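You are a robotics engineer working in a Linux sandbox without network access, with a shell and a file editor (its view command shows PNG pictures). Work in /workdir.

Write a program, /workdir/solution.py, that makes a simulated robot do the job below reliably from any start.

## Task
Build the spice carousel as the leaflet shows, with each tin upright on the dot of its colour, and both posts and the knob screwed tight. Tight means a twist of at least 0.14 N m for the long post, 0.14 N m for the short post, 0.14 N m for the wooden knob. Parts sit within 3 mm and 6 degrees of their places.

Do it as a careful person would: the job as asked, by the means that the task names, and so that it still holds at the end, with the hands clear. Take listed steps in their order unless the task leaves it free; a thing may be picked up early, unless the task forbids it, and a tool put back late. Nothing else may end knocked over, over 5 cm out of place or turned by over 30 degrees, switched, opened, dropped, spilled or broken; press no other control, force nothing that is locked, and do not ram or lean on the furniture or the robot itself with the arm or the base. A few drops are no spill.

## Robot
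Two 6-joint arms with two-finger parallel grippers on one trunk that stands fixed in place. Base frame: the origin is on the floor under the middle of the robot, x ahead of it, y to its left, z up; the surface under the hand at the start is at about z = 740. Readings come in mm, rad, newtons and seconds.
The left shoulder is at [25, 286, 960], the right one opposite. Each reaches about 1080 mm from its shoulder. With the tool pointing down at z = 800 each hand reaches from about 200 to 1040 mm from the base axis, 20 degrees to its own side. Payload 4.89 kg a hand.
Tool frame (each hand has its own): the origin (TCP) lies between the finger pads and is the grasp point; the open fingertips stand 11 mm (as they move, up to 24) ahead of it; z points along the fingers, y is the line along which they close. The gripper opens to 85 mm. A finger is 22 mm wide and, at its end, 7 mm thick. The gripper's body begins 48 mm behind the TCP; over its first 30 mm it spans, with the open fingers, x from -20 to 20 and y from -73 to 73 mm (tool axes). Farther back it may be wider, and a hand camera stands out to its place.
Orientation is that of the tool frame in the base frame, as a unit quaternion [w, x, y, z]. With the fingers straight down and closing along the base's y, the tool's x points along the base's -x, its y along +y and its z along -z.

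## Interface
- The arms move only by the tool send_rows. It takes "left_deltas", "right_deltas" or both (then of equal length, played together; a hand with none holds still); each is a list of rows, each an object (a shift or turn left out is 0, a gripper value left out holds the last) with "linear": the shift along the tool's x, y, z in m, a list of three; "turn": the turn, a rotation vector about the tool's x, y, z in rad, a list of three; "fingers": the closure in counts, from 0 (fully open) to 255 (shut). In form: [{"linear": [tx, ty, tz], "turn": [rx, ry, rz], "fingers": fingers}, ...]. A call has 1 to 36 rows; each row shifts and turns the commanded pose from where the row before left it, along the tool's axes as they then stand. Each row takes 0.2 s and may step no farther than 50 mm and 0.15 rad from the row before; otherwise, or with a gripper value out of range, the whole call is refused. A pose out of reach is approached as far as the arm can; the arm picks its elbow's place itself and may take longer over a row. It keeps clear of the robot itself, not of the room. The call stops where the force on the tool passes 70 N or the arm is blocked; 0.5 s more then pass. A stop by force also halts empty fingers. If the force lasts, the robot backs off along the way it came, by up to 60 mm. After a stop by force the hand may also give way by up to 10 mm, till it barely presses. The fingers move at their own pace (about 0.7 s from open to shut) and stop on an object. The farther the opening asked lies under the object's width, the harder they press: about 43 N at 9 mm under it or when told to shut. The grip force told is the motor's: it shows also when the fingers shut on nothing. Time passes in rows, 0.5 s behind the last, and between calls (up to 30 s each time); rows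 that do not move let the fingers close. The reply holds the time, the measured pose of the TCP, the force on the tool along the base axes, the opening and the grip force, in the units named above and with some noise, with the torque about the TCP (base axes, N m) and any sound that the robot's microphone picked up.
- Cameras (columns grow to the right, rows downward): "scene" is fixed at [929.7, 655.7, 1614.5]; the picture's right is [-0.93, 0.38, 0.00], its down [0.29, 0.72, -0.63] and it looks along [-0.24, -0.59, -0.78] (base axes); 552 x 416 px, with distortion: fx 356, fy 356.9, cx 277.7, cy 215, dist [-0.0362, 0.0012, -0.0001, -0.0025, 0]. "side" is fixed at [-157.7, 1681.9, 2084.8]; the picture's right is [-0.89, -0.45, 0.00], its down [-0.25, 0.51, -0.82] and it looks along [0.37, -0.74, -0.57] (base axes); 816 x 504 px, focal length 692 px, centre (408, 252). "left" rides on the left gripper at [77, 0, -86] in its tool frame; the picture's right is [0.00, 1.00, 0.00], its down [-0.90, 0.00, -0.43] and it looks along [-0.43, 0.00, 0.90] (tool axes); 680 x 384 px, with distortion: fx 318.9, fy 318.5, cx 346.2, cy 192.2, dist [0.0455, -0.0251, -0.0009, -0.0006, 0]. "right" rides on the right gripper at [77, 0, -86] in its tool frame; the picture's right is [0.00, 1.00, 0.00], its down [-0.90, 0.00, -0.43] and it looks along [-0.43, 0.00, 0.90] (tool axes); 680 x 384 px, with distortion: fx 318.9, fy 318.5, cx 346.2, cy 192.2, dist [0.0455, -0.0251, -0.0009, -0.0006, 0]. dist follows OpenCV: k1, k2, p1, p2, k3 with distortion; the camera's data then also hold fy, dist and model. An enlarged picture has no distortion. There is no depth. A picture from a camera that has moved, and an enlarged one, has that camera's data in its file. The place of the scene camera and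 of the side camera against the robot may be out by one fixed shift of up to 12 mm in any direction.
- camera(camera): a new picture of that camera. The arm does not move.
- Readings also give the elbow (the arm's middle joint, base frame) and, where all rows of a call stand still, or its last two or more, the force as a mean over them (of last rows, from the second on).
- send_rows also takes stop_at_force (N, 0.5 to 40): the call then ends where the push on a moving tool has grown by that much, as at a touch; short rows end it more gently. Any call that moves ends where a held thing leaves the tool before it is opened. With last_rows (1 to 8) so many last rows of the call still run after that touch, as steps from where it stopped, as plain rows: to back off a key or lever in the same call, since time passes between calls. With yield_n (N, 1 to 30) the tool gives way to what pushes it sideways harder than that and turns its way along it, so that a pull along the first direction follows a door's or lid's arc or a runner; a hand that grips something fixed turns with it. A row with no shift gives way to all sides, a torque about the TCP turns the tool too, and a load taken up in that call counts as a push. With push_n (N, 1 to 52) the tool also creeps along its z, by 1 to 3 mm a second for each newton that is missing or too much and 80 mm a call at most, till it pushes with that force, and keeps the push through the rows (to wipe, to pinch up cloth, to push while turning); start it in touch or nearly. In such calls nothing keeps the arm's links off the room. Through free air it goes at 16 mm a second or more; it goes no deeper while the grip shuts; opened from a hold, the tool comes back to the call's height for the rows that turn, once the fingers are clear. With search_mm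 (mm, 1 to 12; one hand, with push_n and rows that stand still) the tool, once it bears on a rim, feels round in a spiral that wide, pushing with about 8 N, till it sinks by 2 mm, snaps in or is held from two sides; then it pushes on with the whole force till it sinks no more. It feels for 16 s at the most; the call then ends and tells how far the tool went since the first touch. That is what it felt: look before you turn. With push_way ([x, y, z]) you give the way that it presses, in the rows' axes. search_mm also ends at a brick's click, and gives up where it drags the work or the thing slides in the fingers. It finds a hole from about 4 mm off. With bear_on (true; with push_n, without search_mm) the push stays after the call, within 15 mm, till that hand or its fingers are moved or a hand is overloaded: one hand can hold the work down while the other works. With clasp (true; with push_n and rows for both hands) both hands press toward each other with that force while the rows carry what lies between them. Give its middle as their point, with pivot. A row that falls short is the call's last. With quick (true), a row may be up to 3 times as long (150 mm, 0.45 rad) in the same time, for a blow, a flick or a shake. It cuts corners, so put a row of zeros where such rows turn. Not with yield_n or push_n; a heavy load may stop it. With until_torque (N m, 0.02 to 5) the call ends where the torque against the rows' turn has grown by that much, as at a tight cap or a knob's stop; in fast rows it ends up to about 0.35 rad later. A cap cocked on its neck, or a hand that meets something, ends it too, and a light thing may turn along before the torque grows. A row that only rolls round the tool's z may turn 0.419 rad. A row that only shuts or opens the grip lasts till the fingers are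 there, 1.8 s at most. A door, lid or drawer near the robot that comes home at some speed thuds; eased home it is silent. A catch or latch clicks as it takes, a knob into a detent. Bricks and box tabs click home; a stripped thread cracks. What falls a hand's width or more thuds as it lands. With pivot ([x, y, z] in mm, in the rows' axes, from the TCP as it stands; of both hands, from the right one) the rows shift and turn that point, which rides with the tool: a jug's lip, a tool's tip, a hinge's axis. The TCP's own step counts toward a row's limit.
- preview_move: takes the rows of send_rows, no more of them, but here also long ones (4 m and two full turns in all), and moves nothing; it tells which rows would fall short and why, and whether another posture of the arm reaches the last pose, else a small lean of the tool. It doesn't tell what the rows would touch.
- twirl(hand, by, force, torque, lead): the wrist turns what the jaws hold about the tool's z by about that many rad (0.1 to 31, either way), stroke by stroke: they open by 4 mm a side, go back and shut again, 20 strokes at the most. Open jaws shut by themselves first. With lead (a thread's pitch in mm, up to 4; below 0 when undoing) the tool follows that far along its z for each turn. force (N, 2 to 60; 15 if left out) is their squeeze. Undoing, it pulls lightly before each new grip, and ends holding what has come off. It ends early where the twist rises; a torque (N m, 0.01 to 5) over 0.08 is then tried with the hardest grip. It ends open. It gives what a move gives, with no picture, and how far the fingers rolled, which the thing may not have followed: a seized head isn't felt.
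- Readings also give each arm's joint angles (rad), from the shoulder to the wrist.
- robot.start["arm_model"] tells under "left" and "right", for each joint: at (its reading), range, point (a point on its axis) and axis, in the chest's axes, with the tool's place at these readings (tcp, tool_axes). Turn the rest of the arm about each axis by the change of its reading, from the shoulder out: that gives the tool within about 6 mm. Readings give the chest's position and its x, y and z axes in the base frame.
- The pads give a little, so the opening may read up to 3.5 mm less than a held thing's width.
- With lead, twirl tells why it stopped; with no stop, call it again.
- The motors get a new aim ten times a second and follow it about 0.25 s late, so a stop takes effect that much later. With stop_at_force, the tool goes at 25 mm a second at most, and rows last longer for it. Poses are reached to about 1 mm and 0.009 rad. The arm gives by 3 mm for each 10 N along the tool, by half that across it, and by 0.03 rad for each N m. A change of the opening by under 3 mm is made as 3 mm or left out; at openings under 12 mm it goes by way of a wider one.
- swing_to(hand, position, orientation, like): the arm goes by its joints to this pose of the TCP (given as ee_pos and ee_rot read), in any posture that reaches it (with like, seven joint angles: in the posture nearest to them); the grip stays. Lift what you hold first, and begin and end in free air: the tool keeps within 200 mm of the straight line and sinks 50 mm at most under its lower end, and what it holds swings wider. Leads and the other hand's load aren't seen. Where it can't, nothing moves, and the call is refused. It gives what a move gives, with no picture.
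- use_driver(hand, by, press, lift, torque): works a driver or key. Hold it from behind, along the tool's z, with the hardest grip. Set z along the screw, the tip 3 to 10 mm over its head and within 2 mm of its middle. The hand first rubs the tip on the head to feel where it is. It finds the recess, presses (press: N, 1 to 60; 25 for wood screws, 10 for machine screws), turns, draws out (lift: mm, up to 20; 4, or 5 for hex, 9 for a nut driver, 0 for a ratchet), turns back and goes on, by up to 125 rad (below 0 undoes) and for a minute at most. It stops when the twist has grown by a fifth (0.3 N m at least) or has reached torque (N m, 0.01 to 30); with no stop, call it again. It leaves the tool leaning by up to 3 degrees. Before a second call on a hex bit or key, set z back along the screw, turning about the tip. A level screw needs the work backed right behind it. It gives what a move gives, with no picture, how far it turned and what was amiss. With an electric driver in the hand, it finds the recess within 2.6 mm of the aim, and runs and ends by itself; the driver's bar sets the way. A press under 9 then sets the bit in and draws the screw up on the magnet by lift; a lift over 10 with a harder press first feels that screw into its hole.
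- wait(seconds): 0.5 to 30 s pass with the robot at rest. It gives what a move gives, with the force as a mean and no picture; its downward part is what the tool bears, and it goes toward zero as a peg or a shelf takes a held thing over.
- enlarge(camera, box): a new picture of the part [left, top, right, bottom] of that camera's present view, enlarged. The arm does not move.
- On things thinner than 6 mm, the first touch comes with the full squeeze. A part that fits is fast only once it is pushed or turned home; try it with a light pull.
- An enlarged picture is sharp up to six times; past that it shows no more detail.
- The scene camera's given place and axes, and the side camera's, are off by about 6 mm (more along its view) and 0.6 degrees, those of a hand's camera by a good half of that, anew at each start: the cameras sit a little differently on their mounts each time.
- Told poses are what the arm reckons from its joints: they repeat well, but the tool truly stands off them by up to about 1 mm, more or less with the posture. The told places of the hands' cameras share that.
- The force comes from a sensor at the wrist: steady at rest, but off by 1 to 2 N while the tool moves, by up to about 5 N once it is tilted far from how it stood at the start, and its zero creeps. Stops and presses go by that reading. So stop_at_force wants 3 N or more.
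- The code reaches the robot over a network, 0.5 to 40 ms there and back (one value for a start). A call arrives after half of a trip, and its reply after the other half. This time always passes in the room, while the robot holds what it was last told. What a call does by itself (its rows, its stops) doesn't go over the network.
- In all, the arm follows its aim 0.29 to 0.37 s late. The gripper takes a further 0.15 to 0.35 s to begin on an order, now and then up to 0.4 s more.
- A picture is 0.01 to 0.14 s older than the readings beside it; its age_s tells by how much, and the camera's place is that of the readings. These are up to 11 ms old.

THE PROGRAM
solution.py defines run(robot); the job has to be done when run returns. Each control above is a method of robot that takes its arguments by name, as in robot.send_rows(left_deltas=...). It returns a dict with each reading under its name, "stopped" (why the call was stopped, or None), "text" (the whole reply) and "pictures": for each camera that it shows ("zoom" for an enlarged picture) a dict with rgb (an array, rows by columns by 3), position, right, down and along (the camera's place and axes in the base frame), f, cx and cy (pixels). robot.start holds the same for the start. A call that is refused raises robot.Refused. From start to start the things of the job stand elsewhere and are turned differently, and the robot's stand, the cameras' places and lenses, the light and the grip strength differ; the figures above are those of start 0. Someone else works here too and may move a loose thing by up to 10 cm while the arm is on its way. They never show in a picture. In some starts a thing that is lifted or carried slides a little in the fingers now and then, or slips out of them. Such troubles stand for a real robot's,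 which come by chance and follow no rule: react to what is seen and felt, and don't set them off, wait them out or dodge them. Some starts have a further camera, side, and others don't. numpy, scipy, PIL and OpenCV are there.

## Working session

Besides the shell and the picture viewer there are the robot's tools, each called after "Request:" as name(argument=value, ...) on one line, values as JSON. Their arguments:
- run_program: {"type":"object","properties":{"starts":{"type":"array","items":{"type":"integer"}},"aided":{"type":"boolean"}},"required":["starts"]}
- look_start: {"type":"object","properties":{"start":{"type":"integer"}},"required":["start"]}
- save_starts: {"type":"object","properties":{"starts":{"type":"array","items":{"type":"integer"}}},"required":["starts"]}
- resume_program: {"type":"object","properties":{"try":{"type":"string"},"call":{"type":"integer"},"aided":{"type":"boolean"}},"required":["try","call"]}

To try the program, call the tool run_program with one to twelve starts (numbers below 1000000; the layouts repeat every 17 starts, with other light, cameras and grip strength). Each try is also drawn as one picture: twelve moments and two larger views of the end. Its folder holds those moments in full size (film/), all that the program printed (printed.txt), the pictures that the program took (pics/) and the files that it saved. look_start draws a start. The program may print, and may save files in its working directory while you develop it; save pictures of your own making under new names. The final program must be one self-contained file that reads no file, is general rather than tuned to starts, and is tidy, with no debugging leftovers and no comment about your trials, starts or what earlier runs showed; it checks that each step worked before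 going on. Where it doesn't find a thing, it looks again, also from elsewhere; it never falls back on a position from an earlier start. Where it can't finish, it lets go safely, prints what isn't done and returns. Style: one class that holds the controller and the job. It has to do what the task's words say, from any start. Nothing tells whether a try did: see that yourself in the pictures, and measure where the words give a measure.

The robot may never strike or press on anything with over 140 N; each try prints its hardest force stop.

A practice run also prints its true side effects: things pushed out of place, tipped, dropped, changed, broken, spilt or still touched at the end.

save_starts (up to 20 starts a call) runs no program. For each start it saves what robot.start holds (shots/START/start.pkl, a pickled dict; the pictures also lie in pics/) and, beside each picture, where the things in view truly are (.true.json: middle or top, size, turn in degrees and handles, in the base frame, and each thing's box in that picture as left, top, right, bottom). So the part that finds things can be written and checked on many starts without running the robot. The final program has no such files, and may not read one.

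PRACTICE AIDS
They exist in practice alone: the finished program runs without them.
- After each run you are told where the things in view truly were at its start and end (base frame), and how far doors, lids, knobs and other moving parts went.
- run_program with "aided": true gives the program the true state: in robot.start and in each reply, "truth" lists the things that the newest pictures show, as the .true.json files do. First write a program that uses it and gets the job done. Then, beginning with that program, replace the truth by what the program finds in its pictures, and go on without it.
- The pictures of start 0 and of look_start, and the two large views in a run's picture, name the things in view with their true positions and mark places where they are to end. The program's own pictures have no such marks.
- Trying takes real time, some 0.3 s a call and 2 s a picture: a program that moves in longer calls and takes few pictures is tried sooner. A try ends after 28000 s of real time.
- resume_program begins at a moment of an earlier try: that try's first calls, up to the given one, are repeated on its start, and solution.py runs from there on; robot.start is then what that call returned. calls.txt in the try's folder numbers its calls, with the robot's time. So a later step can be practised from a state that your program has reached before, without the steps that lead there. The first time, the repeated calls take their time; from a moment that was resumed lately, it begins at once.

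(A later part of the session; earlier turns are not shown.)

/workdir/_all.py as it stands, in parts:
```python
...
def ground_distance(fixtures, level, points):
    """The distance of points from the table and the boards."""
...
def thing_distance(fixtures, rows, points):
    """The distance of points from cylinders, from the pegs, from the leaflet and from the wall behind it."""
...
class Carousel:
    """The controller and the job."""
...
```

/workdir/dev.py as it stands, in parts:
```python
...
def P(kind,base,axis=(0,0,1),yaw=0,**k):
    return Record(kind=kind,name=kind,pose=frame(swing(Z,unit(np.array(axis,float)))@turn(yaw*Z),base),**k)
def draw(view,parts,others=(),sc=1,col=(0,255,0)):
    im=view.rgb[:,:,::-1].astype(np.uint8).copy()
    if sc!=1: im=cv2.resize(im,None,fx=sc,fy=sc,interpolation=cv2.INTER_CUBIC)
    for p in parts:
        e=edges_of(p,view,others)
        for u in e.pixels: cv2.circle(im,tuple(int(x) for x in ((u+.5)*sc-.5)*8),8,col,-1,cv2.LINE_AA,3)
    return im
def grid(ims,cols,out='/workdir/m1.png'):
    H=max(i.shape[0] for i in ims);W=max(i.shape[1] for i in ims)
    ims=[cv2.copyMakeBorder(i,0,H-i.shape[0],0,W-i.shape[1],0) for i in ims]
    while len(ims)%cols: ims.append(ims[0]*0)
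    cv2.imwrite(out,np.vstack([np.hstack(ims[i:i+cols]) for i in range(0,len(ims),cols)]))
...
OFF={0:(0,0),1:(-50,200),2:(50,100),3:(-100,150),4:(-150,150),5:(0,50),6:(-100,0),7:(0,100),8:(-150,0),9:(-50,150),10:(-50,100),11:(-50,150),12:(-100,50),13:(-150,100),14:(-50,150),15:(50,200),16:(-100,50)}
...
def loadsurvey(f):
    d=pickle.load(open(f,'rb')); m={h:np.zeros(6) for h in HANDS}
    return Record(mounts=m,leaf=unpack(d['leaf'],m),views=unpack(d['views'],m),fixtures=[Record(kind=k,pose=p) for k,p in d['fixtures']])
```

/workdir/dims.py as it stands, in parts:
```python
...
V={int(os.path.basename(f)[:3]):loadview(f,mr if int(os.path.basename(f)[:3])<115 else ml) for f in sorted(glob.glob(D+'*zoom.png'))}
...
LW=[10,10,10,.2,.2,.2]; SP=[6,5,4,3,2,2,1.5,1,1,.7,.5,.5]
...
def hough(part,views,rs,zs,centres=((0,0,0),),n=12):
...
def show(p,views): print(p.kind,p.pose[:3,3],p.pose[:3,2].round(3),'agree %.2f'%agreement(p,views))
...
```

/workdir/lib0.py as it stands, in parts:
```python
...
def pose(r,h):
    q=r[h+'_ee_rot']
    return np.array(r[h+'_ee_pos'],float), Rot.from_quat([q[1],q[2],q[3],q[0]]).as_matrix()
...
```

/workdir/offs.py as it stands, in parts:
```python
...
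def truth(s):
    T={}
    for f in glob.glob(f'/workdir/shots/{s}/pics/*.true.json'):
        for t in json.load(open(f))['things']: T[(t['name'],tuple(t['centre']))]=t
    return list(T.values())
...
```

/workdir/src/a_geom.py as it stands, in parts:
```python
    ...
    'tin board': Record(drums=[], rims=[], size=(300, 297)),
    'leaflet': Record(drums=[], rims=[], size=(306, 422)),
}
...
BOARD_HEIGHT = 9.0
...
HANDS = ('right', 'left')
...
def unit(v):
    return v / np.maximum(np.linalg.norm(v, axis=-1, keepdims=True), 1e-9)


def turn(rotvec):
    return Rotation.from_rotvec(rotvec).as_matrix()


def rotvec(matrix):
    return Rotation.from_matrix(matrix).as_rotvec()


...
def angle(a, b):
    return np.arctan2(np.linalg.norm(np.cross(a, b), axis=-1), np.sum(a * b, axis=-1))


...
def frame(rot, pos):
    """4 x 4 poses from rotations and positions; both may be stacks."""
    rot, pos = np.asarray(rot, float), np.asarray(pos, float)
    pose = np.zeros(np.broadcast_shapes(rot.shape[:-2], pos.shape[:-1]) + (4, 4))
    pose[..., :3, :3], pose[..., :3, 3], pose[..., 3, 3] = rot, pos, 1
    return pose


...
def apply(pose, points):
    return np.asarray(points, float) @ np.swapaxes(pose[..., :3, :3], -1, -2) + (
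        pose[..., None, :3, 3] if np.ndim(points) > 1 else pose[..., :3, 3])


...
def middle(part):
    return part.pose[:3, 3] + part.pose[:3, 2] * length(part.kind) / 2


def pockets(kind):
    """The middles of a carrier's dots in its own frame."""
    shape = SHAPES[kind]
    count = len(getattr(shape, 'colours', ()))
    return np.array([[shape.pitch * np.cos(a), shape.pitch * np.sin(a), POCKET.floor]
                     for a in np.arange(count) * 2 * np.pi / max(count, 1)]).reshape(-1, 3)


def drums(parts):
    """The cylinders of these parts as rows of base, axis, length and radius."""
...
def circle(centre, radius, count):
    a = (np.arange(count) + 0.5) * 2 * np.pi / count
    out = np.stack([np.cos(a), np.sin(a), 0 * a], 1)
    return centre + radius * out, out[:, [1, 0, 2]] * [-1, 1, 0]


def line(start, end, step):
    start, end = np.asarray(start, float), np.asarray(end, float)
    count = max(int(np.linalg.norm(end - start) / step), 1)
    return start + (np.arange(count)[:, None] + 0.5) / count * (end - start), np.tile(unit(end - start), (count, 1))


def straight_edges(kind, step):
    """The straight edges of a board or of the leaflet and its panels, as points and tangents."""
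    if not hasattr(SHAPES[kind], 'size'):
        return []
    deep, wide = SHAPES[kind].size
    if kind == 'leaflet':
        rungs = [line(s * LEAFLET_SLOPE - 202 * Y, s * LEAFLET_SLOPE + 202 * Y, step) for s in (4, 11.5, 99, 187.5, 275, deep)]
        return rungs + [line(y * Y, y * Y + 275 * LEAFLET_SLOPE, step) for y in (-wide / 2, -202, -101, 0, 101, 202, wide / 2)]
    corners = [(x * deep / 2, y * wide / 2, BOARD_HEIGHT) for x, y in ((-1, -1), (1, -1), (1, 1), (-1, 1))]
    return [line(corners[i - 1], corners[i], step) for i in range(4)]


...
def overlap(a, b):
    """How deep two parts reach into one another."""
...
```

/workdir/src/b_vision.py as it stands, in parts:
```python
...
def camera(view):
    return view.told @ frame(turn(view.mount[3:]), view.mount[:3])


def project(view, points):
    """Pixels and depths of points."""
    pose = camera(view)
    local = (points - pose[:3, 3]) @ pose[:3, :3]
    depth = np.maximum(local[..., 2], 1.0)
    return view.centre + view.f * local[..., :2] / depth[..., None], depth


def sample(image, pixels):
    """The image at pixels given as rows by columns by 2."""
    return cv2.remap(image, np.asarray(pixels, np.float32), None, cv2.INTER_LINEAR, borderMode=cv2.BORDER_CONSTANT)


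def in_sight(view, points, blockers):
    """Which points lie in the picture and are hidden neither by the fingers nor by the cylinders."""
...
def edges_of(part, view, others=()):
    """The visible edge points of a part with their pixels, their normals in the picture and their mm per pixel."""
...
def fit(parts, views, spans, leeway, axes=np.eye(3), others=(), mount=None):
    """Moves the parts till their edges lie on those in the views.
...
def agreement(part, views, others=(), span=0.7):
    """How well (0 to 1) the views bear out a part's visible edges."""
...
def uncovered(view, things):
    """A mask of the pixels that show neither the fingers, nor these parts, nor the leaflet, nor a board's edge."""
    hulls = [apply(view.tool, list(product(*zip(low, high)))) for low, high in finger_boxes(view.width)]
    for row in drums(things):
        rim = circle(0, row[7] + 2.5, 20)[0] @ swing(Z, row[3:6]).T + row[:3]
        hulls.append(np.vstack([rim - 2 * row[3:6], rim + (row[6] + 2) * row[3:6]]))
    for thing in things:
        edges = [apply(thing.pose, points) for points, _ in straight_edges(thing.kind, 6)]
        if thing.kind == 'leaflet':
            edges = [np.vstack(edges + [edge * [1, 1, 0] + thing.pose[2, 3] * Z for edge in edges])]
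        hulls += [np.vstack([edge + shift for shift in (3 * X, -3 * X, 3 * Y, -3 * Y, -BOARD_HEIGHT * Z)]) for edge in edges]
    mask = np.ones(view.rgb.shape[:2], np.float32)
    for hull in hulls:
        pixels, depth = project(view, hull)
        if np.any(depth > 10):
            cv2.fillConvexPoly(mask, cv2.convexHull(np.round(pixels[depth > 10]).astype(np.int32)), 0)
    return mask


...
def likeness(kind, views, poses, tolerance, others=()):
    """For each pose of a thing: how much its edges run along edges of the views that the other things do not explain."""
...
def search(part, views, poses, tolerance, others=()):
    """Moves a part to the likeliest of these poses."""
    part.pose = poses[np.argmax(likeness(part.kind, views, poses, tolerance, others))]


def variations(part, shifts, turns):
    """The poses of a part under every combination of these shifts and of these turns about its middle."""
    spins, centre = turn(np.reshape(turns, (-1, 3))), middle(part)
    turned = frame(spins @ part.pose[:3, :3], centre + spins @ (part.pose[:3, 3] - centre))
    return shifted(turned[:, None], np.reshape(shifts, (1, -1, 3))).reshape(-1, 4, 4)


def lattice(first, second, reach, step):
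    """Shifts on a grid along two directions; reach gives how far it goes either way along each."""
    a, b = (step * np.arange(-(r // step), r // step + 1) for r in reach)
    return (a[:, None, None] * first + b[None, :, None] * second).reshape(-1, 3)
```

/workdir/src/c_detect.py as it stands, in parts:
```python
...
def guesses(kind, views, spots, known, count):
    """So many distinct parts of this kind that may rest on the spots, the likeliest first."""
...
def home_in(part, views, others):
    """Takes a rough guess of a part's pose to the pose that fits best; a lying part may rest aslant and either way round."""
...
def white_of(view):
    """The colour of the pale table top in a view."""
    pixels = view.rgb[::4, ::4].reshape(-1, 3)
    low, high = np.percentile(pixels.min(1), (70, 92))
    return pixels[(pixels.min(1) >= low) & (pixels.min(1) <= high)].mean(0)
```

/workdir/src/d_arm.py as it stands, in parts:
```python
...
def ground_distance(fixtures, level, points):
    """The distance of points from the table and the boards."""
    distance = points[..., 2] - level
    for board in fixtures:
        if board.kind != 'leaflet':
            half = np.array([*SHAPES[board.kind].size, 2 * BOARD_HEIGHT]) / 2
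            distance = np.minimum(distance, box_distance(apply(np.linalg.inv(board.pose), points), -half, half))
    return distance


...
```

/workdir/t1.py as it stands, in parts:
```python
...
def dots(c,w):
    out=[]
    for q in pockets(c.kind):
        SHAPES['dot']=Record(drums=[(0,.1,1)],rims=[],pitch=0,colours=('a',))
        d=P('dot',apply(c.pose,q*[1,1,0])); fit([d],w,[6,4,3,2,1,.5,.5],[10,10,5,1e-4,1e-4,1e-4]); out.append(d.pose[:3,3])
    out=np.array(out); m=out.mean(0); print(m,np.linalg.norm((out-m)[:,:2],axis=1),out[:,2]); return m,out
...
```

```bash
cd /workdir; python - <<'E'
s=open('src/c_detect.py').read()
s+='''

def shade(views, points, normals, probes, blockers):
    """The usual colour of these surface points against the table's, as the logarithms of its three channels."""
    samples = [np.zeros((0, 3))]
    for view in views:
        seen = in_sight(view, probes(camera(view)[:3, 3]), blockers) & (np.sum(unit(camera(view)[:3, 3] - points) * normals, 1) > 0.5)
        if seen.any():
            samples.append(sample(view.rgb, project(view, points[seen])[0][None])[0] / white_of(view))
    samples = np.concatenate(samples)
    return np.log(np.median(samples, 0) + 0.08) if len(samples) > 3 else np.full(3, np.nan)


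def tin_shade(tin, views, others):
    """The colour of a tin where it faces upward, clear of its label."""
    rim = circle(0, 1, 16)[0]
    points = apply(tin.pose, np.vstack([22 * rim + 11 * Z, 22 * rim + 59 * Z, 12 * rim, 12 * rim + 70 * Z]))
    normals = np.vstack([rim, rim, 0 * rim - Z, 0 * rim + Z]) @ tin.pose[:3, :3].T
    up = normals[:, 2] > 0.6
    return shade(views, points[up], normals[up], lambda eye: points[up], drums(other for other in others if other is not tin))


def dot_shades(carrier, views):
    """The colours of a carrier's dots."""
    shades = []
    for centre in apply(carrier.pose, pockets(carrier.kind)):
        points = circle(centre, 9, 8)[0]
        shades.append(shade([view for view in views if angle(camera(view)[:3, 3] - centre, Z) < 0.7], points, Z, lambda eye: points, ()))
    return np.array(shades)
'''
open('src/c_detect.py','w').write(s)
s=open('src/n_see.py').read()
s+='''
    def spots(self):
        """The points of the table and the boards on which a loose part may rest."""
        between = np.mean([board.pose[:3, 3] for board in self.fixtures[:2]], 0)
        spots = between - 50 * X + lattice(X, Y, (390, 650), 6)
        spots[:, 2] = self.level + BOARD_HEIGHT * (ground_distance(self.fixtures, self.level, spots + Z) < 0)
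        return spots[thing_distance(self.fixtures, drums([]), spots) > 0]

    def calibrate(self, views, things, spans, leeway):
        """Corrects each hand camera's mount so that its views agree about these things."""
        for hand in HANDS:
            own = [view for view in views if view.mount is self.mounts[hand]]
            fit(things, own, spans, leeway, others=things, mount=self.mounts[hand])

    def detect(self, kind, count, views, known):
        """The best few parts of a kind that the views show beside the known ones."""
        others = known + self.fixtures
        found = guesses(kind, views, self.spots(), others, count + 4)
        found = [part for part in found if part.score > 0.6 * found[min(count, len(found)) - 1].score]
        for part in found:
            home_in(part, views, others)
        for part in found:
            part.score = agreement(part, views, known, 1.2) + likeness(kind, views, part.pose[None], 1.5, others)[0]
        kept = []
        for part in sorted(found, key=lambda part: -part.score):
            if all(overlap(part, other) < 4 for other in known + kept):
                kept.append(part)
        self.runner = kept[count:count+1]
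        return kept[:count]
'''
open('src/n_see.py','w').write(s)
E
cat > t4.py <<'E'
from dev import *
import sys,time,offs,functools
def one(f):
    s=int(f.split('start')[1].split('/')[0])%17
    S=loadsurvey(f+'/survey.pkl'); t=time.time()
    c=Carousel.__new__(Carousel); c.mounts=S.mounts; c.fixtures=S.fixtures; c.level=740.
    c.calibrate(S.views,c.fixtures[:2],(9,6,4,3,2,2),(9,9,.1,1e-4,1e-4,.03))
    lf=S.fixtures[2]
    search(lf,S.views,variations(lf,lattice(X,Y,(14,14),2),np.outer(np.radians(np.arange(-4,5)),Z)),1.5)
    fit([lf],S.views,(2,1.5),(4,4,.1,1e-4,1e-4,.02)); out='%d leaf %s %.1f'%(s,(lf.pose[:2,3]-OFF[s]).round(),np.degrees(rotvec(lf.pose[:3,:3]))[2])
    known=[]
    for kind,n in (('large carrier',1),('small carrier',1),('foot',1),('tin',12),('ring',2),('long post',1),('knob',1),('short post',1)):
        got=c.detect(kind,n,S.views,known); known+=got
        if kind=='tin': c.calibrate(S.views,known,(2,1.5,1.2,1),(2,2,1,.02,.02,.05))
        out+=' | %s %.2f/%.2f'%(kind[:7],got[-1].score,c.runner[0].score if c.runner else 0)
        if kind in('long post','knob','short post'): out+=' %s %.2f'%(middle(got[0]).round().astype(int),got[0].pose[2,2])
    err=[]
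    for T in offs.truth(s):
        p=min(known,key=lambda p:np.linalg.norm(middle(p)-T['centre'])); err.append(np.linalg.norm(middle(p)-T['centre'])); p.name=T['name']
    for p in known:
        if p.kind=='tin': p.shade=tin_shade(p,S.views,known)
        if 'carrier' in p.kind: p.shade=dot_shades(p,S.views)
    pickle.dump(dict(parts=known,mounts=c.mounts,fixtures=c.fixtures),open(f+'/found.pkl','wb'))
    return out+' err %.1f t %.0f'%(max(err),time.time()-t)
if __name__=='__main__':
    from multiprocessing import Pool
    cv2.setNumThreads(1)
    for o in Pool(2).imap(one,sys.argv[1:]): print(o,flush=True)
E
OMP_NUM_THREADS=1 OPENBLAS_NUM_THREADS=1 python t4.py runs/009_* runs/010_*
```

```text
2 leaf [952.  11.] 0.2 | large c 1.26/0.00 | small c 1.34/0.00 | foot 1.19/0.00 | tin 1.01/0.61 | ring 0.99/0.00 | long po 0.90/0.65 [938 -80 816] 1.00 | knob 1.07/0.44 [ 949 -343  756] 1.00 | short p 0.94/0.86 [1049 -184  754] -0.09 err 4.6 t 31
4 leaf [949.  10.] 0.3 | large c 1.33/0.00 | small c 1.36/0.00 | foot 1.14/0.00 | tin 0.92/0.55 | ring 1.33/0.00 | long po 0.78/0.61 [738 -29 815] 1.00 | knob 1.12/0.49 [ 668 -298  755] 1.00 | short p 0.80/0.65 [ 720 -144  760] 0.03 err 2.2 t 30
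0 leaf [954.  10.] 0.3 | large c 1.29/0.00 | small c 1.37/0.00 | foot 1.21/0.00 | tin 1.05/0.62 | ring 1.32/0.00 | long po 0.87/0.60 [ 890 -180  816] 1.00 | knob 1.00/0.38 [ 878 -413  764] 1.00 | short p 0.85/0.60 [ 898 -305  760] -0.02 err 3.0 t 30
1 leaf [951.   0.] 0.9 | large c 1.29/0.00 | small c 1.31/0.00 | foot 1.14/0.00 | tin 0.92/0.52 | ring 1.33/0.00 | long po 0.85/0.66 [837  21 816] 1.00 | knob 0.59/0.54 [ 888 -160  754] 0.95 | short p 0.59/0.57 [ 741 -275  758] -0.14 err 2.3 t 30
5 leaf [949.  11.] 0.0 | large c 1.21/0.00 | small c 1.31/0.00 | foot 1.02/0.00 | tin 0.99/0.64 | ring 1.24/0.00 | long po 0.72/0.71 [ 887 -127  817] 1.00 | knob 0.85/0.42 [ 888 -328  765] 1.00 | short p 0.66/0.64 [1031 -591  759] 0.14 err 3.5 t 29
6 leaf [952.   8.] 0.2 | large c 1.27/0.00 | small c 1.25/0.00 | foot 1.12/0.00 | tin 0.95/0.53 | ring 1.28/0.00 | long po 0.84/0.63 [ 788 -180  817] 1.00 | knob 1.03/0.00 [ 806 -354  766] 1.00 | short p 0.72/0.54 [ 272 -623  757] 0.02 err 2.7 t 28
7 leaf [952.   9.] 0.2 | large c 1.23/0.00 | small c 1.36/0.00 | foot 1.13/0.00 | tin 0.93/0.57 | ring 1.28/0.00 | long po 0.85/0.62 [889 -80 816] 1.00 | knob 0.92/0.52 [ 939 -263  758] 0.40 | short p 0.73/0.45 [ 861 -243  761] -0.00 err 1.5 t 32
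10 leaf [951.  11.] 0.3 | large c 1.22/0.00 | small c 1.31/0.00 | foot 1.11/0.00 | tin 1.04/0.57 | ring 1.41/0.00 | long po 0.83/0.66 [839 -79 815] 1.00 | knob 1.05/0.52 [ 868 -328  764] 1.00 | short p 0.57/0.56 [801 743 750] -0.21 err 2.3 t 31
12 leaf [950.  10.] -0.2 | large c 1.30/0.00 | small c 1.28/0.00 | foot 1.10/0.00 | tin 1.02/0.53 | ring 1.31/0.00 | long po 0.76/0.57 [ 787 -129  816] 1.00 | knob 1.07/0.00 [ 891 -191  756] 1.00 | short p 0.77/0.52 [ 786 -275  759] -0.05 err 2.6 t 31
13 leaf [952.   4.] -0.2 | large c 1.30/0.00 | small c 1.31/0.00 | foot 1.09/0.00 | tin 0.93/0.55 | ring 1.38/0.00 | long po 0.74/0.58 [738 -80 816] 1.00 | knob 0.90/0.42 [ 650 -148  765] 1.00 | short p 0.66/0.61 [ 840 -493  776] 0.97 err 1.5 t 31
14 leaf [952.  39.] 1.1 | large c 1.32/0.00 | small c 1.32/0.00 | foot 1.17/0.00 | tin 0.94/0.54 | ring 1.34/0.00 | long po 0.89/0.59 [837 -30 816] 1.00 | knob 0.98/0.48 [ 852 -170  765] 1.00 | short p 0.66/0.53 [ 980 -497  760] 0.01 err 1.5 t 30
15 leaf [949.  10.] 0.1 | large c 1.28/0.00 | small c 1.32/0.00 | foot 1.07/0.00 | tin 0.92/0.61 | ring 1.33/0.00 | long po 0.82/0.52 [937  21 816] 1.00 | knob 0.87/0.47 [935 -52 765] 1.00 | short p 0.74/0.71 [ 937 -127  759] -0.12 err 1.9 t 30
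16 leaf [952.  10.] 0.2 | large c 1.12/0.00 | small c 1.23/0.00 | foot 1.08/0.00 | tin 0.96/0.52 | ring 1.16/0.00 | long po 0.79/0.67 [ 789 -129  816] 1.00 | knob 0.97/0.00 [ 807 -311  765] 1.00 | short p 0.94/0.56 [ 788 -253  761] 0.01 err 2.7 t 30
```

```bash
cd /workdir; python - <<'E'
s=open('src/a_geom.py').read()
s=s.replace("    'leaflet': Record(","    'table edge': Record(drums=[], rims=[], size=(0, 600)),\n    'leaflet': Record(")
s=s.replace("""    if kind == 'leaflet':
        rungs""","""    if kind == 'table edge':
        return [line(-wide / 2 * Y, wide / 2 * Y, step)]
    if kind == 'leaflet':
        rungs""")
open('src/a_geom.py','w').write(s)
s=open('src/d_arm.py').read()
s=s.replace("if board.kind != 'leaflet':","if 'board' in board.kind:")
open('src/d_arm.py','w').write(s)
E
cat > t5.py <<'E'
from dev import *
import sys
for f in sys.argv[1:]:
    s=int(f.split('start')[1].split('/')[0])%17
    S=loadsurvey(f+'/survey.pkl'); F=pickle.load(open(f+'/found.pkl','rb'))
    for h in HANDS: S.mounts[h][:]=F['mounts'][h]
    b=F['fixtures']; between=np.mean([x.pose[:3,3] for x in b[:2]],0); out=[]
    for yaw,near,far in ((0,250,480),(np.pi/2,470,800),(np.pi,220,520),(-np.pi/2,470,800)):
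        ds=np.arange(near,far,2.); poses=frame(turn(yaw*Z),between+np.outer(ds,turn(yaw*Z)[:,0]))
        sc=likeness('table edge',S.views,poses,2,F['parts'][:15]+b); i=sc.argmax()
        out.append('%s %.2f/%.2f'%((poses[i,:2,3]-OFF[s]).round(),sc[i],sc[abs(ds-ds[i])>30].max()))
    print(s,*out)
E
python t5.py runs/009_* runs/010_*
```

```text
2 [1153.   26.] 0.39/0.05 [767. 610.] 0.59/0.30 [349.  26.] 0.42/0.00 [ 767. -590.] 0.49/0.01
4 [1148.   20.] 0.36/-0.00 [774. 610.] 0.48/0.23 [348.  20.] 0.22/0.04 [ 774. -588.] 0.35/0.19
0 [1155.   22.] 0.38/0.06 [773. 608.] 0.58/0.25 [351.  22.] 0.41/0.00 [ 773. -588.] 0.44/0.00
1 [1149.   20.] 0.35/0.00 [773. 608.] 0.49/0.21 [347.  20.] 0.18/0.00 [ 773. -588.] 0.44/0.04
5 [1151.   18.] 0.31/0.01 [773. 608.] 0.51/0.17 [347.  18.] 0.21/0.00 [ 773. -586.] 0.45/0.22
6 [1153.   16.] 0.31/0.00 [777. 606.] 0.52/0.18 [351.  16.] 0.21/0.01 [ 777. -590.] 0.47/0.30
7 [1152.   21.] 0.35/0.00 [776. 609.] 0.56/0.22 [348.  21.] 0.22/0.01 [ 776. -589.] 0.43/0.01
10 [1150.   22.] 0.31/0.00 [776. 610.] 0.55/0.16 [350.  22.] 0.20/0.02 [ 776. -588.] 0.42/0.01
12 [1149.   17.] 0.30/0.04 [775. 607.] 0.50/0.23 [349.  17.] 0.18/0.00 [ 775. -587.] 0.43/0.02
13 [1149.   19.] 0.27/0.01 [777. 609.] 0.42/0.26 [349.  19.] 0.22/0.07 [ 777. -589.] 0.39/0.02
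14 [1151.   11.] 0.28/0.02 [767. 607.] 0.50/0.20 [349.  11.] 0.51/0.00 [ 767. -589.] 0.45/0.18
15 [1148.   17.] 0.28/0.01 [774. 607.] 0.47/0.18 [348.  17.] 0.19/0.02 [ 774. -589.] 0.47/0.21
16 [1150.   29.] 0.24/-0.00 [772. 611.] 0.47/0.16 [350.  29.] 0.15/0.00 [ 772. -589.] 0.42/0.02
```

```bash
cd /workdir; python - <<'E'
s=open('src/b_vision.py').read()
s=s.replace("""        hulls += [np.vstack([edge + shift""","""        if thing.kind == 'table edge':
            edges = [apply(thing.pose, lattice(X, Y, (500, 1000), 50) + 497 * X)]
        hulls += [np.vstack([edge + shift""")
s=s.replace('''"""A mask of the pixels that show neither the fingers, nor these parts, nor the leaflet, nor a board's edge."""''','''"""A mask of the pixels that show neither the fingers nor these things; of a board, only its edges count."""''')
open('src/b_vision.py','w').write(s)
s=open('src/n_see.py').read()
a=s.index("    def spots"); b=s.index("    def calibrate")
s=s[:a]+'''    def find_table(self, views):
        """Calibrates the cameras on the boards, sets the leaflet right and finds the four edges of the table."""
        boards, leaflet = self.fixtures[:2], self.fixtures[2]
        self.calibrate(views, boards, (9, 6, 4, 3, 2, 2), (9, 9, 0.1, 1e-4, 1e-4, 0.03))
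        search(leaflet, views, variations(leaflet, lattice(X, Y, (14, 14), 2), np.outer(np.radians(np.arange(-4, 5)), Z)), 1.5)
        fit([leaflet], views, (2, 1.5), (4, 4, 0.1, 1e-4, 1e-4, 0.02))
        between, edges = np.mean([board.pose[:3, 3] for board in boards], 0), []
        for quarter, near in enumerate((240, 480, 220, 480)):
            edge = Record(kind='table edge', pose=frame(boards[0].pose[:3, :3] @ turn(quarter * np.pi / 2 * Z), between))
            shifts = np.outer(np.arange(near, near + 320, 2), edge.pose[:3, 0])
            search(edge, views, variations(edge, shifts, np.outer(np.radians(np.arange(-3, 4)), Z)), 2, self.fixtures)
            edges.append(edge)
        self.fixtures += edges

    def spots(self, step, margin):
        """A grid of points on the table and the boards, so far from the table's edges and the leaflet."""
        spots = np.mean([board.pose[:3, 3] for board in self.fixtures[:2]], 0) + lattice(X, Y, (550, 800), step)
        spots[:, 2] = self.level + BOARD_HEIGHT * (ground_distance(self.fixtures, self.level, spots + Z) < 0)
        inside = np.min([(edge.pose[:3, 3] - spots) @ edge.pose[:3, 0] for edge in self.fixtures[3:]], 0)
        return spots[np.minimum(inside, thing_distance(self.fixtures[2:], drums([]), spots)) > margin]

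'''+s[b:]
s=s.replace("self.spots()","self.spots(6, 3)")
open('src/n_see.py','w').write(s)
s=open('t4.py').read()
a=s.index("    c.calibrate(S.views,c.fix"); b=s.index("out='%d leaf")
s=s[:a]+"    c.find_table(S.views); lf=S.fixtures[2]; "+s[b:]
open('t4.py','w').write(s)
E
cat > crops.py <<'E'
from dev import *
import sys
# crops.py kind runs... : best 3 survey views of that part with overlay
rows=[]
for f in sys.argv[2:]:
    S=loadsurvey(f+'/survey.pkl'); F=pickle.load(open(f+'/found.pkl','rb'))
    for h in HANDS: S.mounts[h][:]=F['mounts'][h]
    p=[p for p in F['parts'] if p.kind==sys.argv[1]][0]
    vs=sorted(S.views,key=lambda v:-len(edges_of(p,v,F['parts']).points)/project(v,middle(p))[1])[:2]
    for v in vs:
        u=(project(v,middle(p))[0]*2).astype(int); im=cv2.copyMakeBorder(draw(v,[p],F['parts'],2),*[200]*4,0)
        im=im[u[1]+200-85:u[1]+200+85,u[0]+200-85:u[0]+200+85].copy(); cv2.putText(im,str(int(f.split('start')[1].strip('/'))%17),(3,14),0,.5,(0,0,255),1); rows.append(im)
grid(rows,8)
E
OMP_NUM_THREADS=1 OPENBLAS_NUM_THREADS=1 python t4.py runs/009_* runs/010_* | sed 's/| large.*| long/|/'; python crops.py 'short post' runs/009_* runs/010_*
```

```text
2 leaf [952.  11.] 0.2 | po 0.90/0.64 [938 -80 816] 1.00 | knob 1.07/0.00 [ 949 -343  756] 1.00 | short p 0.91/0.00 [1053 -184  750] -0.06 err 4.6 t 26
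4 leaf [949.  10.] 0.3 | po 0.78/0.53 [738 -29 816] 1.00 | knob 1.12/0.00 [ 668 -298  755] 1.00 | short p 0.79/0.00 [ 720 -144  760] 0.03 err 2.2 t 26
0 leaf [954.  10.] 0.3 | po 0.87/0.59 [ 890 -180  816] 1.00 | knob 1.00/0.00 [ 878 -413  764] 1.00 | short p 0.86/0.00 [ 898 -305  761] 0.01 err 3.0 t 26
1 leaf [951.   0.] 0.9 | po 0.86/0.45 [837  21 816] 1.00 | knob 0.95/0.38 [ 887 -160  758] 0.38 | short p 0.59/0.00 [ 741 -275  759] -0.03 err 2.3 t 27
5 leaf [949.  11.] 0.0 | po 0.72/0.39 [ 887 -127  816] 1.00 | knob 0.85/0.00 [ 888 -328  765] 1.00 | short p 0.76/0.00 [ 856 -418  752] 0.02 err 3.5 t 25
6 leaf [952.   8.] 0.2 | po 0.84/0.00 [ 788 -180  817] 1.00 | knob 1.03/0.00 [ 806 -354  766] 1.00 | short p 0.49/0.00 [ 814 -230  760] -0.00 err 2.7 t 25
7 leaf [952.   9.] 0.2 | po 0.85/0.00 [889 -80 816] 1.00 | knob 0.92/0.36 [ 939 -263  758] 0.40 | short p 0.73/0.00 [ 861 -243  761] -0.01 err 1.5 t 28
10 leaf [951.  11.] 0.3 | po 0.83/0.00 [839 -79 815] 1.00 | knob 1.05/0.00 [ 868 -328  764] 1.00 | short p 0.43/0.39 [ 670 -369  750] -0.00 err 2.3 t 27
12 leaf [950.  10.] -0.2 | po 0.76/0.42 [ 787 -129  816] 1.00 | knob 1.07/0.00 [ 891 -191  756] 1.00 | short p 0.73/0.00 [ 786 -274  757] -0.10 err 2.6 t 27
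13 leaf [952.   4.] -0.2 | po 0.74/0.38 [738 -80 816] 1.00 | knob 0.90/0.00 [ 650 -148  765] 1.00 | short p 0.84/0.39 [ 785 -257  758] -0.26 err 1.5 t 27
14 leaf [952.  39.] 1.1 | po 0.89/0.43 [837 -30 816] 1.00 | knob 0.98/0.00 [ 852 -170  765] 1.00 | short p 0.49/0.00 [ 843 -306  753] -0.14 err 2.4 t 26
15 leaf [949.  10.] 0.1 | po 0.82/0.51 [937  21 816] 1.00 | knob 0.87/0.00 [935 -52 765] 1.00 | short p 0.74/0.00 [ 937 -127  759] -0.12 err 1.9 t 28
16 leaf [952.  10.] 0.2 | po 0.79/0.51 [ 789 -129  816] 1.00 | knob 0.97/0.00 [ 807 -311  765] 1.00 | short p 0.94/0.48 [ 788 -253  760] 0.01 err 2.7 t 25
```

View /workdir/m1.png

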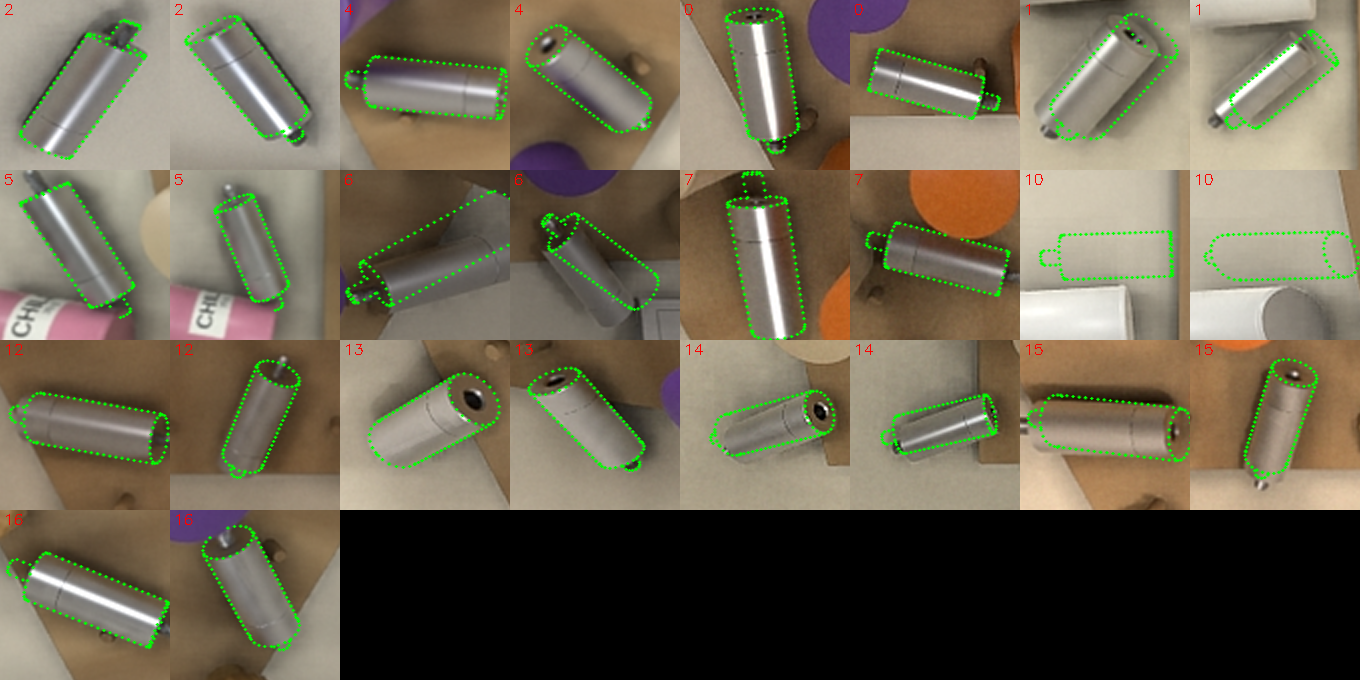

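```bash
cd /workdir; cat dims.py | head -30; ls runs/008_start1/pics | head -5; ls runs/008_start1/pics | wc -l
```

```text
from dev import *
from scipy import ndimage as ni
D='runs/008_start1/pics/'
mr=np.zeros(6); ml=np.zeros(6)
V={int(os.path.basename(f)[:3]):loadview(f,mr if int(os.path.basename(f)[:3])<115 else ml) for f in sorted(glob.glob(D+'*zoom.png'))}
vs=lambda a,b:[v for k,v in V.items() if a<=k<=b]
LW=[10,10,10,.2,.2,.2]; SP=[6,5,4,3,2,2,1.5,1,1,.7,.5,.5]
_s=sample
def sample(im,px): return np.concatenate([_s(im,px[i:i+30000]) for i in range(0,len(px),30000)])
def hough(part,views,rs,zs,centres=((0,0,0),),n=12):
    H=np.zeros((len(zs),len(rs)))
    a=np.arange(48)*2*np.pi/48; out=np.stack([np.cos(a),np.sin(a),0*a],1); tan=np.cross(Z,out)
    for c in centres:
      L=np.array(c)*[1,1,0]+rs[None,:,None,None]*out+zs[:,None,None,None]*Z
      W=apply(part.pose,L.reshape(-1,3)).reshape(-1,48,3)
      for v in views:
        px=project(v,W)[0]; t=unit(project(v,W+.1*tan@part.pose[:3,:3].T)[0]-px)
        du,dv=sample(v.du,px),sample(v.dv,px)
        ac=np.linalg.norm(t[...,1:]*du-t[...,:1]*dv,axis=2); al=np.linalg.norm(t[...,:1]*du+t[...,1:]*dv,axis=2)
        H+=np.sqrt(np.maximum(ac-2*al,0)).mean(1).reshape(H.shape)
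    H/=len(views)*len(centres)
    pk=np.argwhere((H==ni.maximum_filter(H,7)))
    pk=sorted(pk,key=lambda p:-H[tuple(p)])[:n]
    return ' '.join('(r%.1f z%.1f %.2f)'%(rs[j],zs[i],H[i,j]) for i,j in pk)
def sil(part,views,zs,r0):
    out=[]
    for z in zs:
        acc=0; rs=np.arange(r0-3,r0+3,.05)
        for v in views:
            near=apply(np.linalg.inv(part.pose),camera(v)[:3,3]); away=np.hypot(*near[:2]); tw=unit(near*[1,1,0])
000_left.json
000_left.png
000_right.json
000_right.png
000_scene.json
152
```

```bash
cd /workdir; sed -n 30,60p dims.py | cut -c1-220; ls runs/008_start1/pics/*zoom.png | xargs -n1 basename | cut -c1-3 | tr '\n' ' '
```

```text
            near=apply(np.linalg.inv(part.pose),camera(v)[:3,3]); away=np.hypot(*near[:2]); tw=unit(near*[1,1,0])
            if away/np.linalg.norm(near)<.5: continue
            for s in(-1,1):
                o=r0/away*tw+s*np.sqrt(1-(r0/away)**2)*np.cross(Z,tw)
                px=project(v,apply(part.pose,rs[:,None]*o+z*Z))[0][None]
                acc=acc+np.sqrt(np.linalg.norm(np.concatenate([sample(v.du,px),sample(v.dv,px)],2),axis=2)[0])
        out.append('%g:%.2f'%(z,rs[np.argmax(acc)]))
    return ' '.join(out)
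def show(p,views): print(p.kind,p.pose[:3,3],p.pose[:3,2].round(3),'agree %.2f'%agreement(p,views))
if __name__=='__main__':
    ring=P('ring',(507,534,740)); foot=P('foot',(769,199,740))
    big=P('large carrier',(786,578,749),yaw=np.pi-2*np.pi/7)
    fit([ring,foot],vs(117,142)+vs(222,245),SP,LW,mount=ml); print('ml',ml*[1,1,1,57,57,57])
    show(ring,vs(222,245)); show(foot,vs(117,156))
    A=np.arange
    print(hough(ring,vs(222,245),A(5,24,.1),A(-2,14,.1)))
    print(hough(foot,vs(117,142),A(76,82,.1),A(-2,20,.1),n=5)); print(hough(foot,vs(117,156),A(2,8,.1),A(5,72,.1),n=8))
    print(sil(foot,vs(148,156),A(16,70,2),5))
    fit([big],vs(162,185),SP,LW); show(big,vs(162,185))
    small=P('small carrier',(637,438,749),yaw=np.pi-2*np.pi/5)
    fit([small],vs(192,215),[12,10,8]+SP,LW); show(small,vs(192,215))
    for c,w in((big,vs(162,185)),(small,vs(192,215))):
        R=girth(c.kind)
        print(' plate',hough(c,w,A(R-5,R+4,.1),A(-2,8,.1),n=3)); print(' hub',hough(c,w,A(5,17,.1),A(0,30,.1),n=5)); print(' pocket',hough(c,w,A(16,29,.15),A(0,25,.15),pockets(c.kind)[:3],n=7))
    red=P('tin',(495,-97,740)); wh=P('tin',(681,-255,762),(.08,-1,0))
    fit([red,wh],vs(3,28)+vs(84,109),SP,LW,mount=mr); print('mr',mr*[1,1,1,57,57,57]); show(red,vs(84,109)); show(wh,vs(3,28))
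    print(hough(red,vs(84,109),A(17,24,.1),A(-2,73,.1),n=6));print(hough(wh,vs(3,28),A(17,24,.1),A(-2,73,.1),n=6)); print(sil(red,vs(84,109),A(1,70,2),21.5))
    sp=P('short post',(720.5,-262.3,752),(.65,-.76,0)); fit([sp],vs(3,28),SP[3:],LW,others=[wh]); show(sp,vs(3,28))
    print(hough(sp,vs(3,28),A(2,14,.1),A(-4,74,.1),n=9)); print(sil(sp,vs(3,28),A(2,56,8),11),sil(sp,vs(3,28),A(58,74,2),4))
    a,b=ground(V[35],(679-270*2.5-5+0,0),757),0
    kn=P('knob',(873,-165,758),(1,0,0)); fit([kn],vs(35,53),[10,8]+SP,[20,20,2,.2,.02,.2]); show(kn,vs(35,53))
003 007 010 014 017 021 024 028 031 035 038 042 045 049 053 056 060 063 067 070 074 077 081 084 088 091 095 098 102 105 109 112 117 121 124 128 131 135 138 142 145 148 152 155 159 162 165 169 172 175 179 182 185 189 192 195 199 202 205 209 212 215 218 222 225 228 231 235 238 241 245 248 
```

```bash
cd /workdir; sed -n 61,70p dims.py | cut -c1-220; python - <<'E'
from dims import *
A=np.arange
red=P('tin',(495,-97,740)); wh=P('tin',(681,-255,762),(.08,-1,0))
fit([red,wh],vs(3,28)+vs(84,109),SP,LW,mount=mr)
sp=P('short post',(720.5,-262.3,752),(.65,-.76,0)); fit([sp],vs(3,28),SP[3:],LW,others=[wh]); show(sp,vs(3,28))
print(hough(sp,vs(3,28),A(2,14,.1),A(-4,74,.1),n=12))
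ims=[draw(V[k],[],[]) for k in (3,7,14,21,60,63,70,77)]
grid([cv2.resize(i,None,fx=.66,fy=.66,interpolation=cv2.INTER_AREA) for i in ims],3)
E
```

```text
    print(hough(kn,vs(35,53),A(3,20,.1),A(-4,37,.1),n=9));print(sil(kn,vs(35,53),A(2,15,4),11.5),sil(kn,vs(35,53),A(16,34,4),17.5))
    lp=P('long post',(845,20,749)); fit([lp],vs(60,77),[12,10,8]+SP,[20,20,.1,.001,.001,.1]); show(lp,vs(60,77))
    print(hough(lp,vs(60,77),A(2,14,.1),A(-4,150,.2),n=9));print(sil(lp,vs(60,77),A(4,80,12),11),sil(lp,vs(60,77),A(82,146,3),5))
    grid([draw(V[k],[p],sc=.75) for k,p in((169,big),(199,small),(42,kn),(63,lp),(124,foot),(10,sp))],3)
short post [ 720.26 -262.26  750.96] [ 0.64 -0.77  0.  ] agree 0.62
(r4.1 z1.5 2.16) (r11.4 z0.5 1.84) (r5.3 z0.6 1.48) (r3.2 z70.8 1.47) (r2.0 z71.7 1.44) (r2.0 z60.3 1.32) (r12.0 z59.3 1.26) (r2.0 z-0.7 1.15) (r8.4 z-1.6 1.08) (r12.0 z15.3 1.06) (r11.6 z14.8 1.03) (r3.5 z-0.5 0.97)
```

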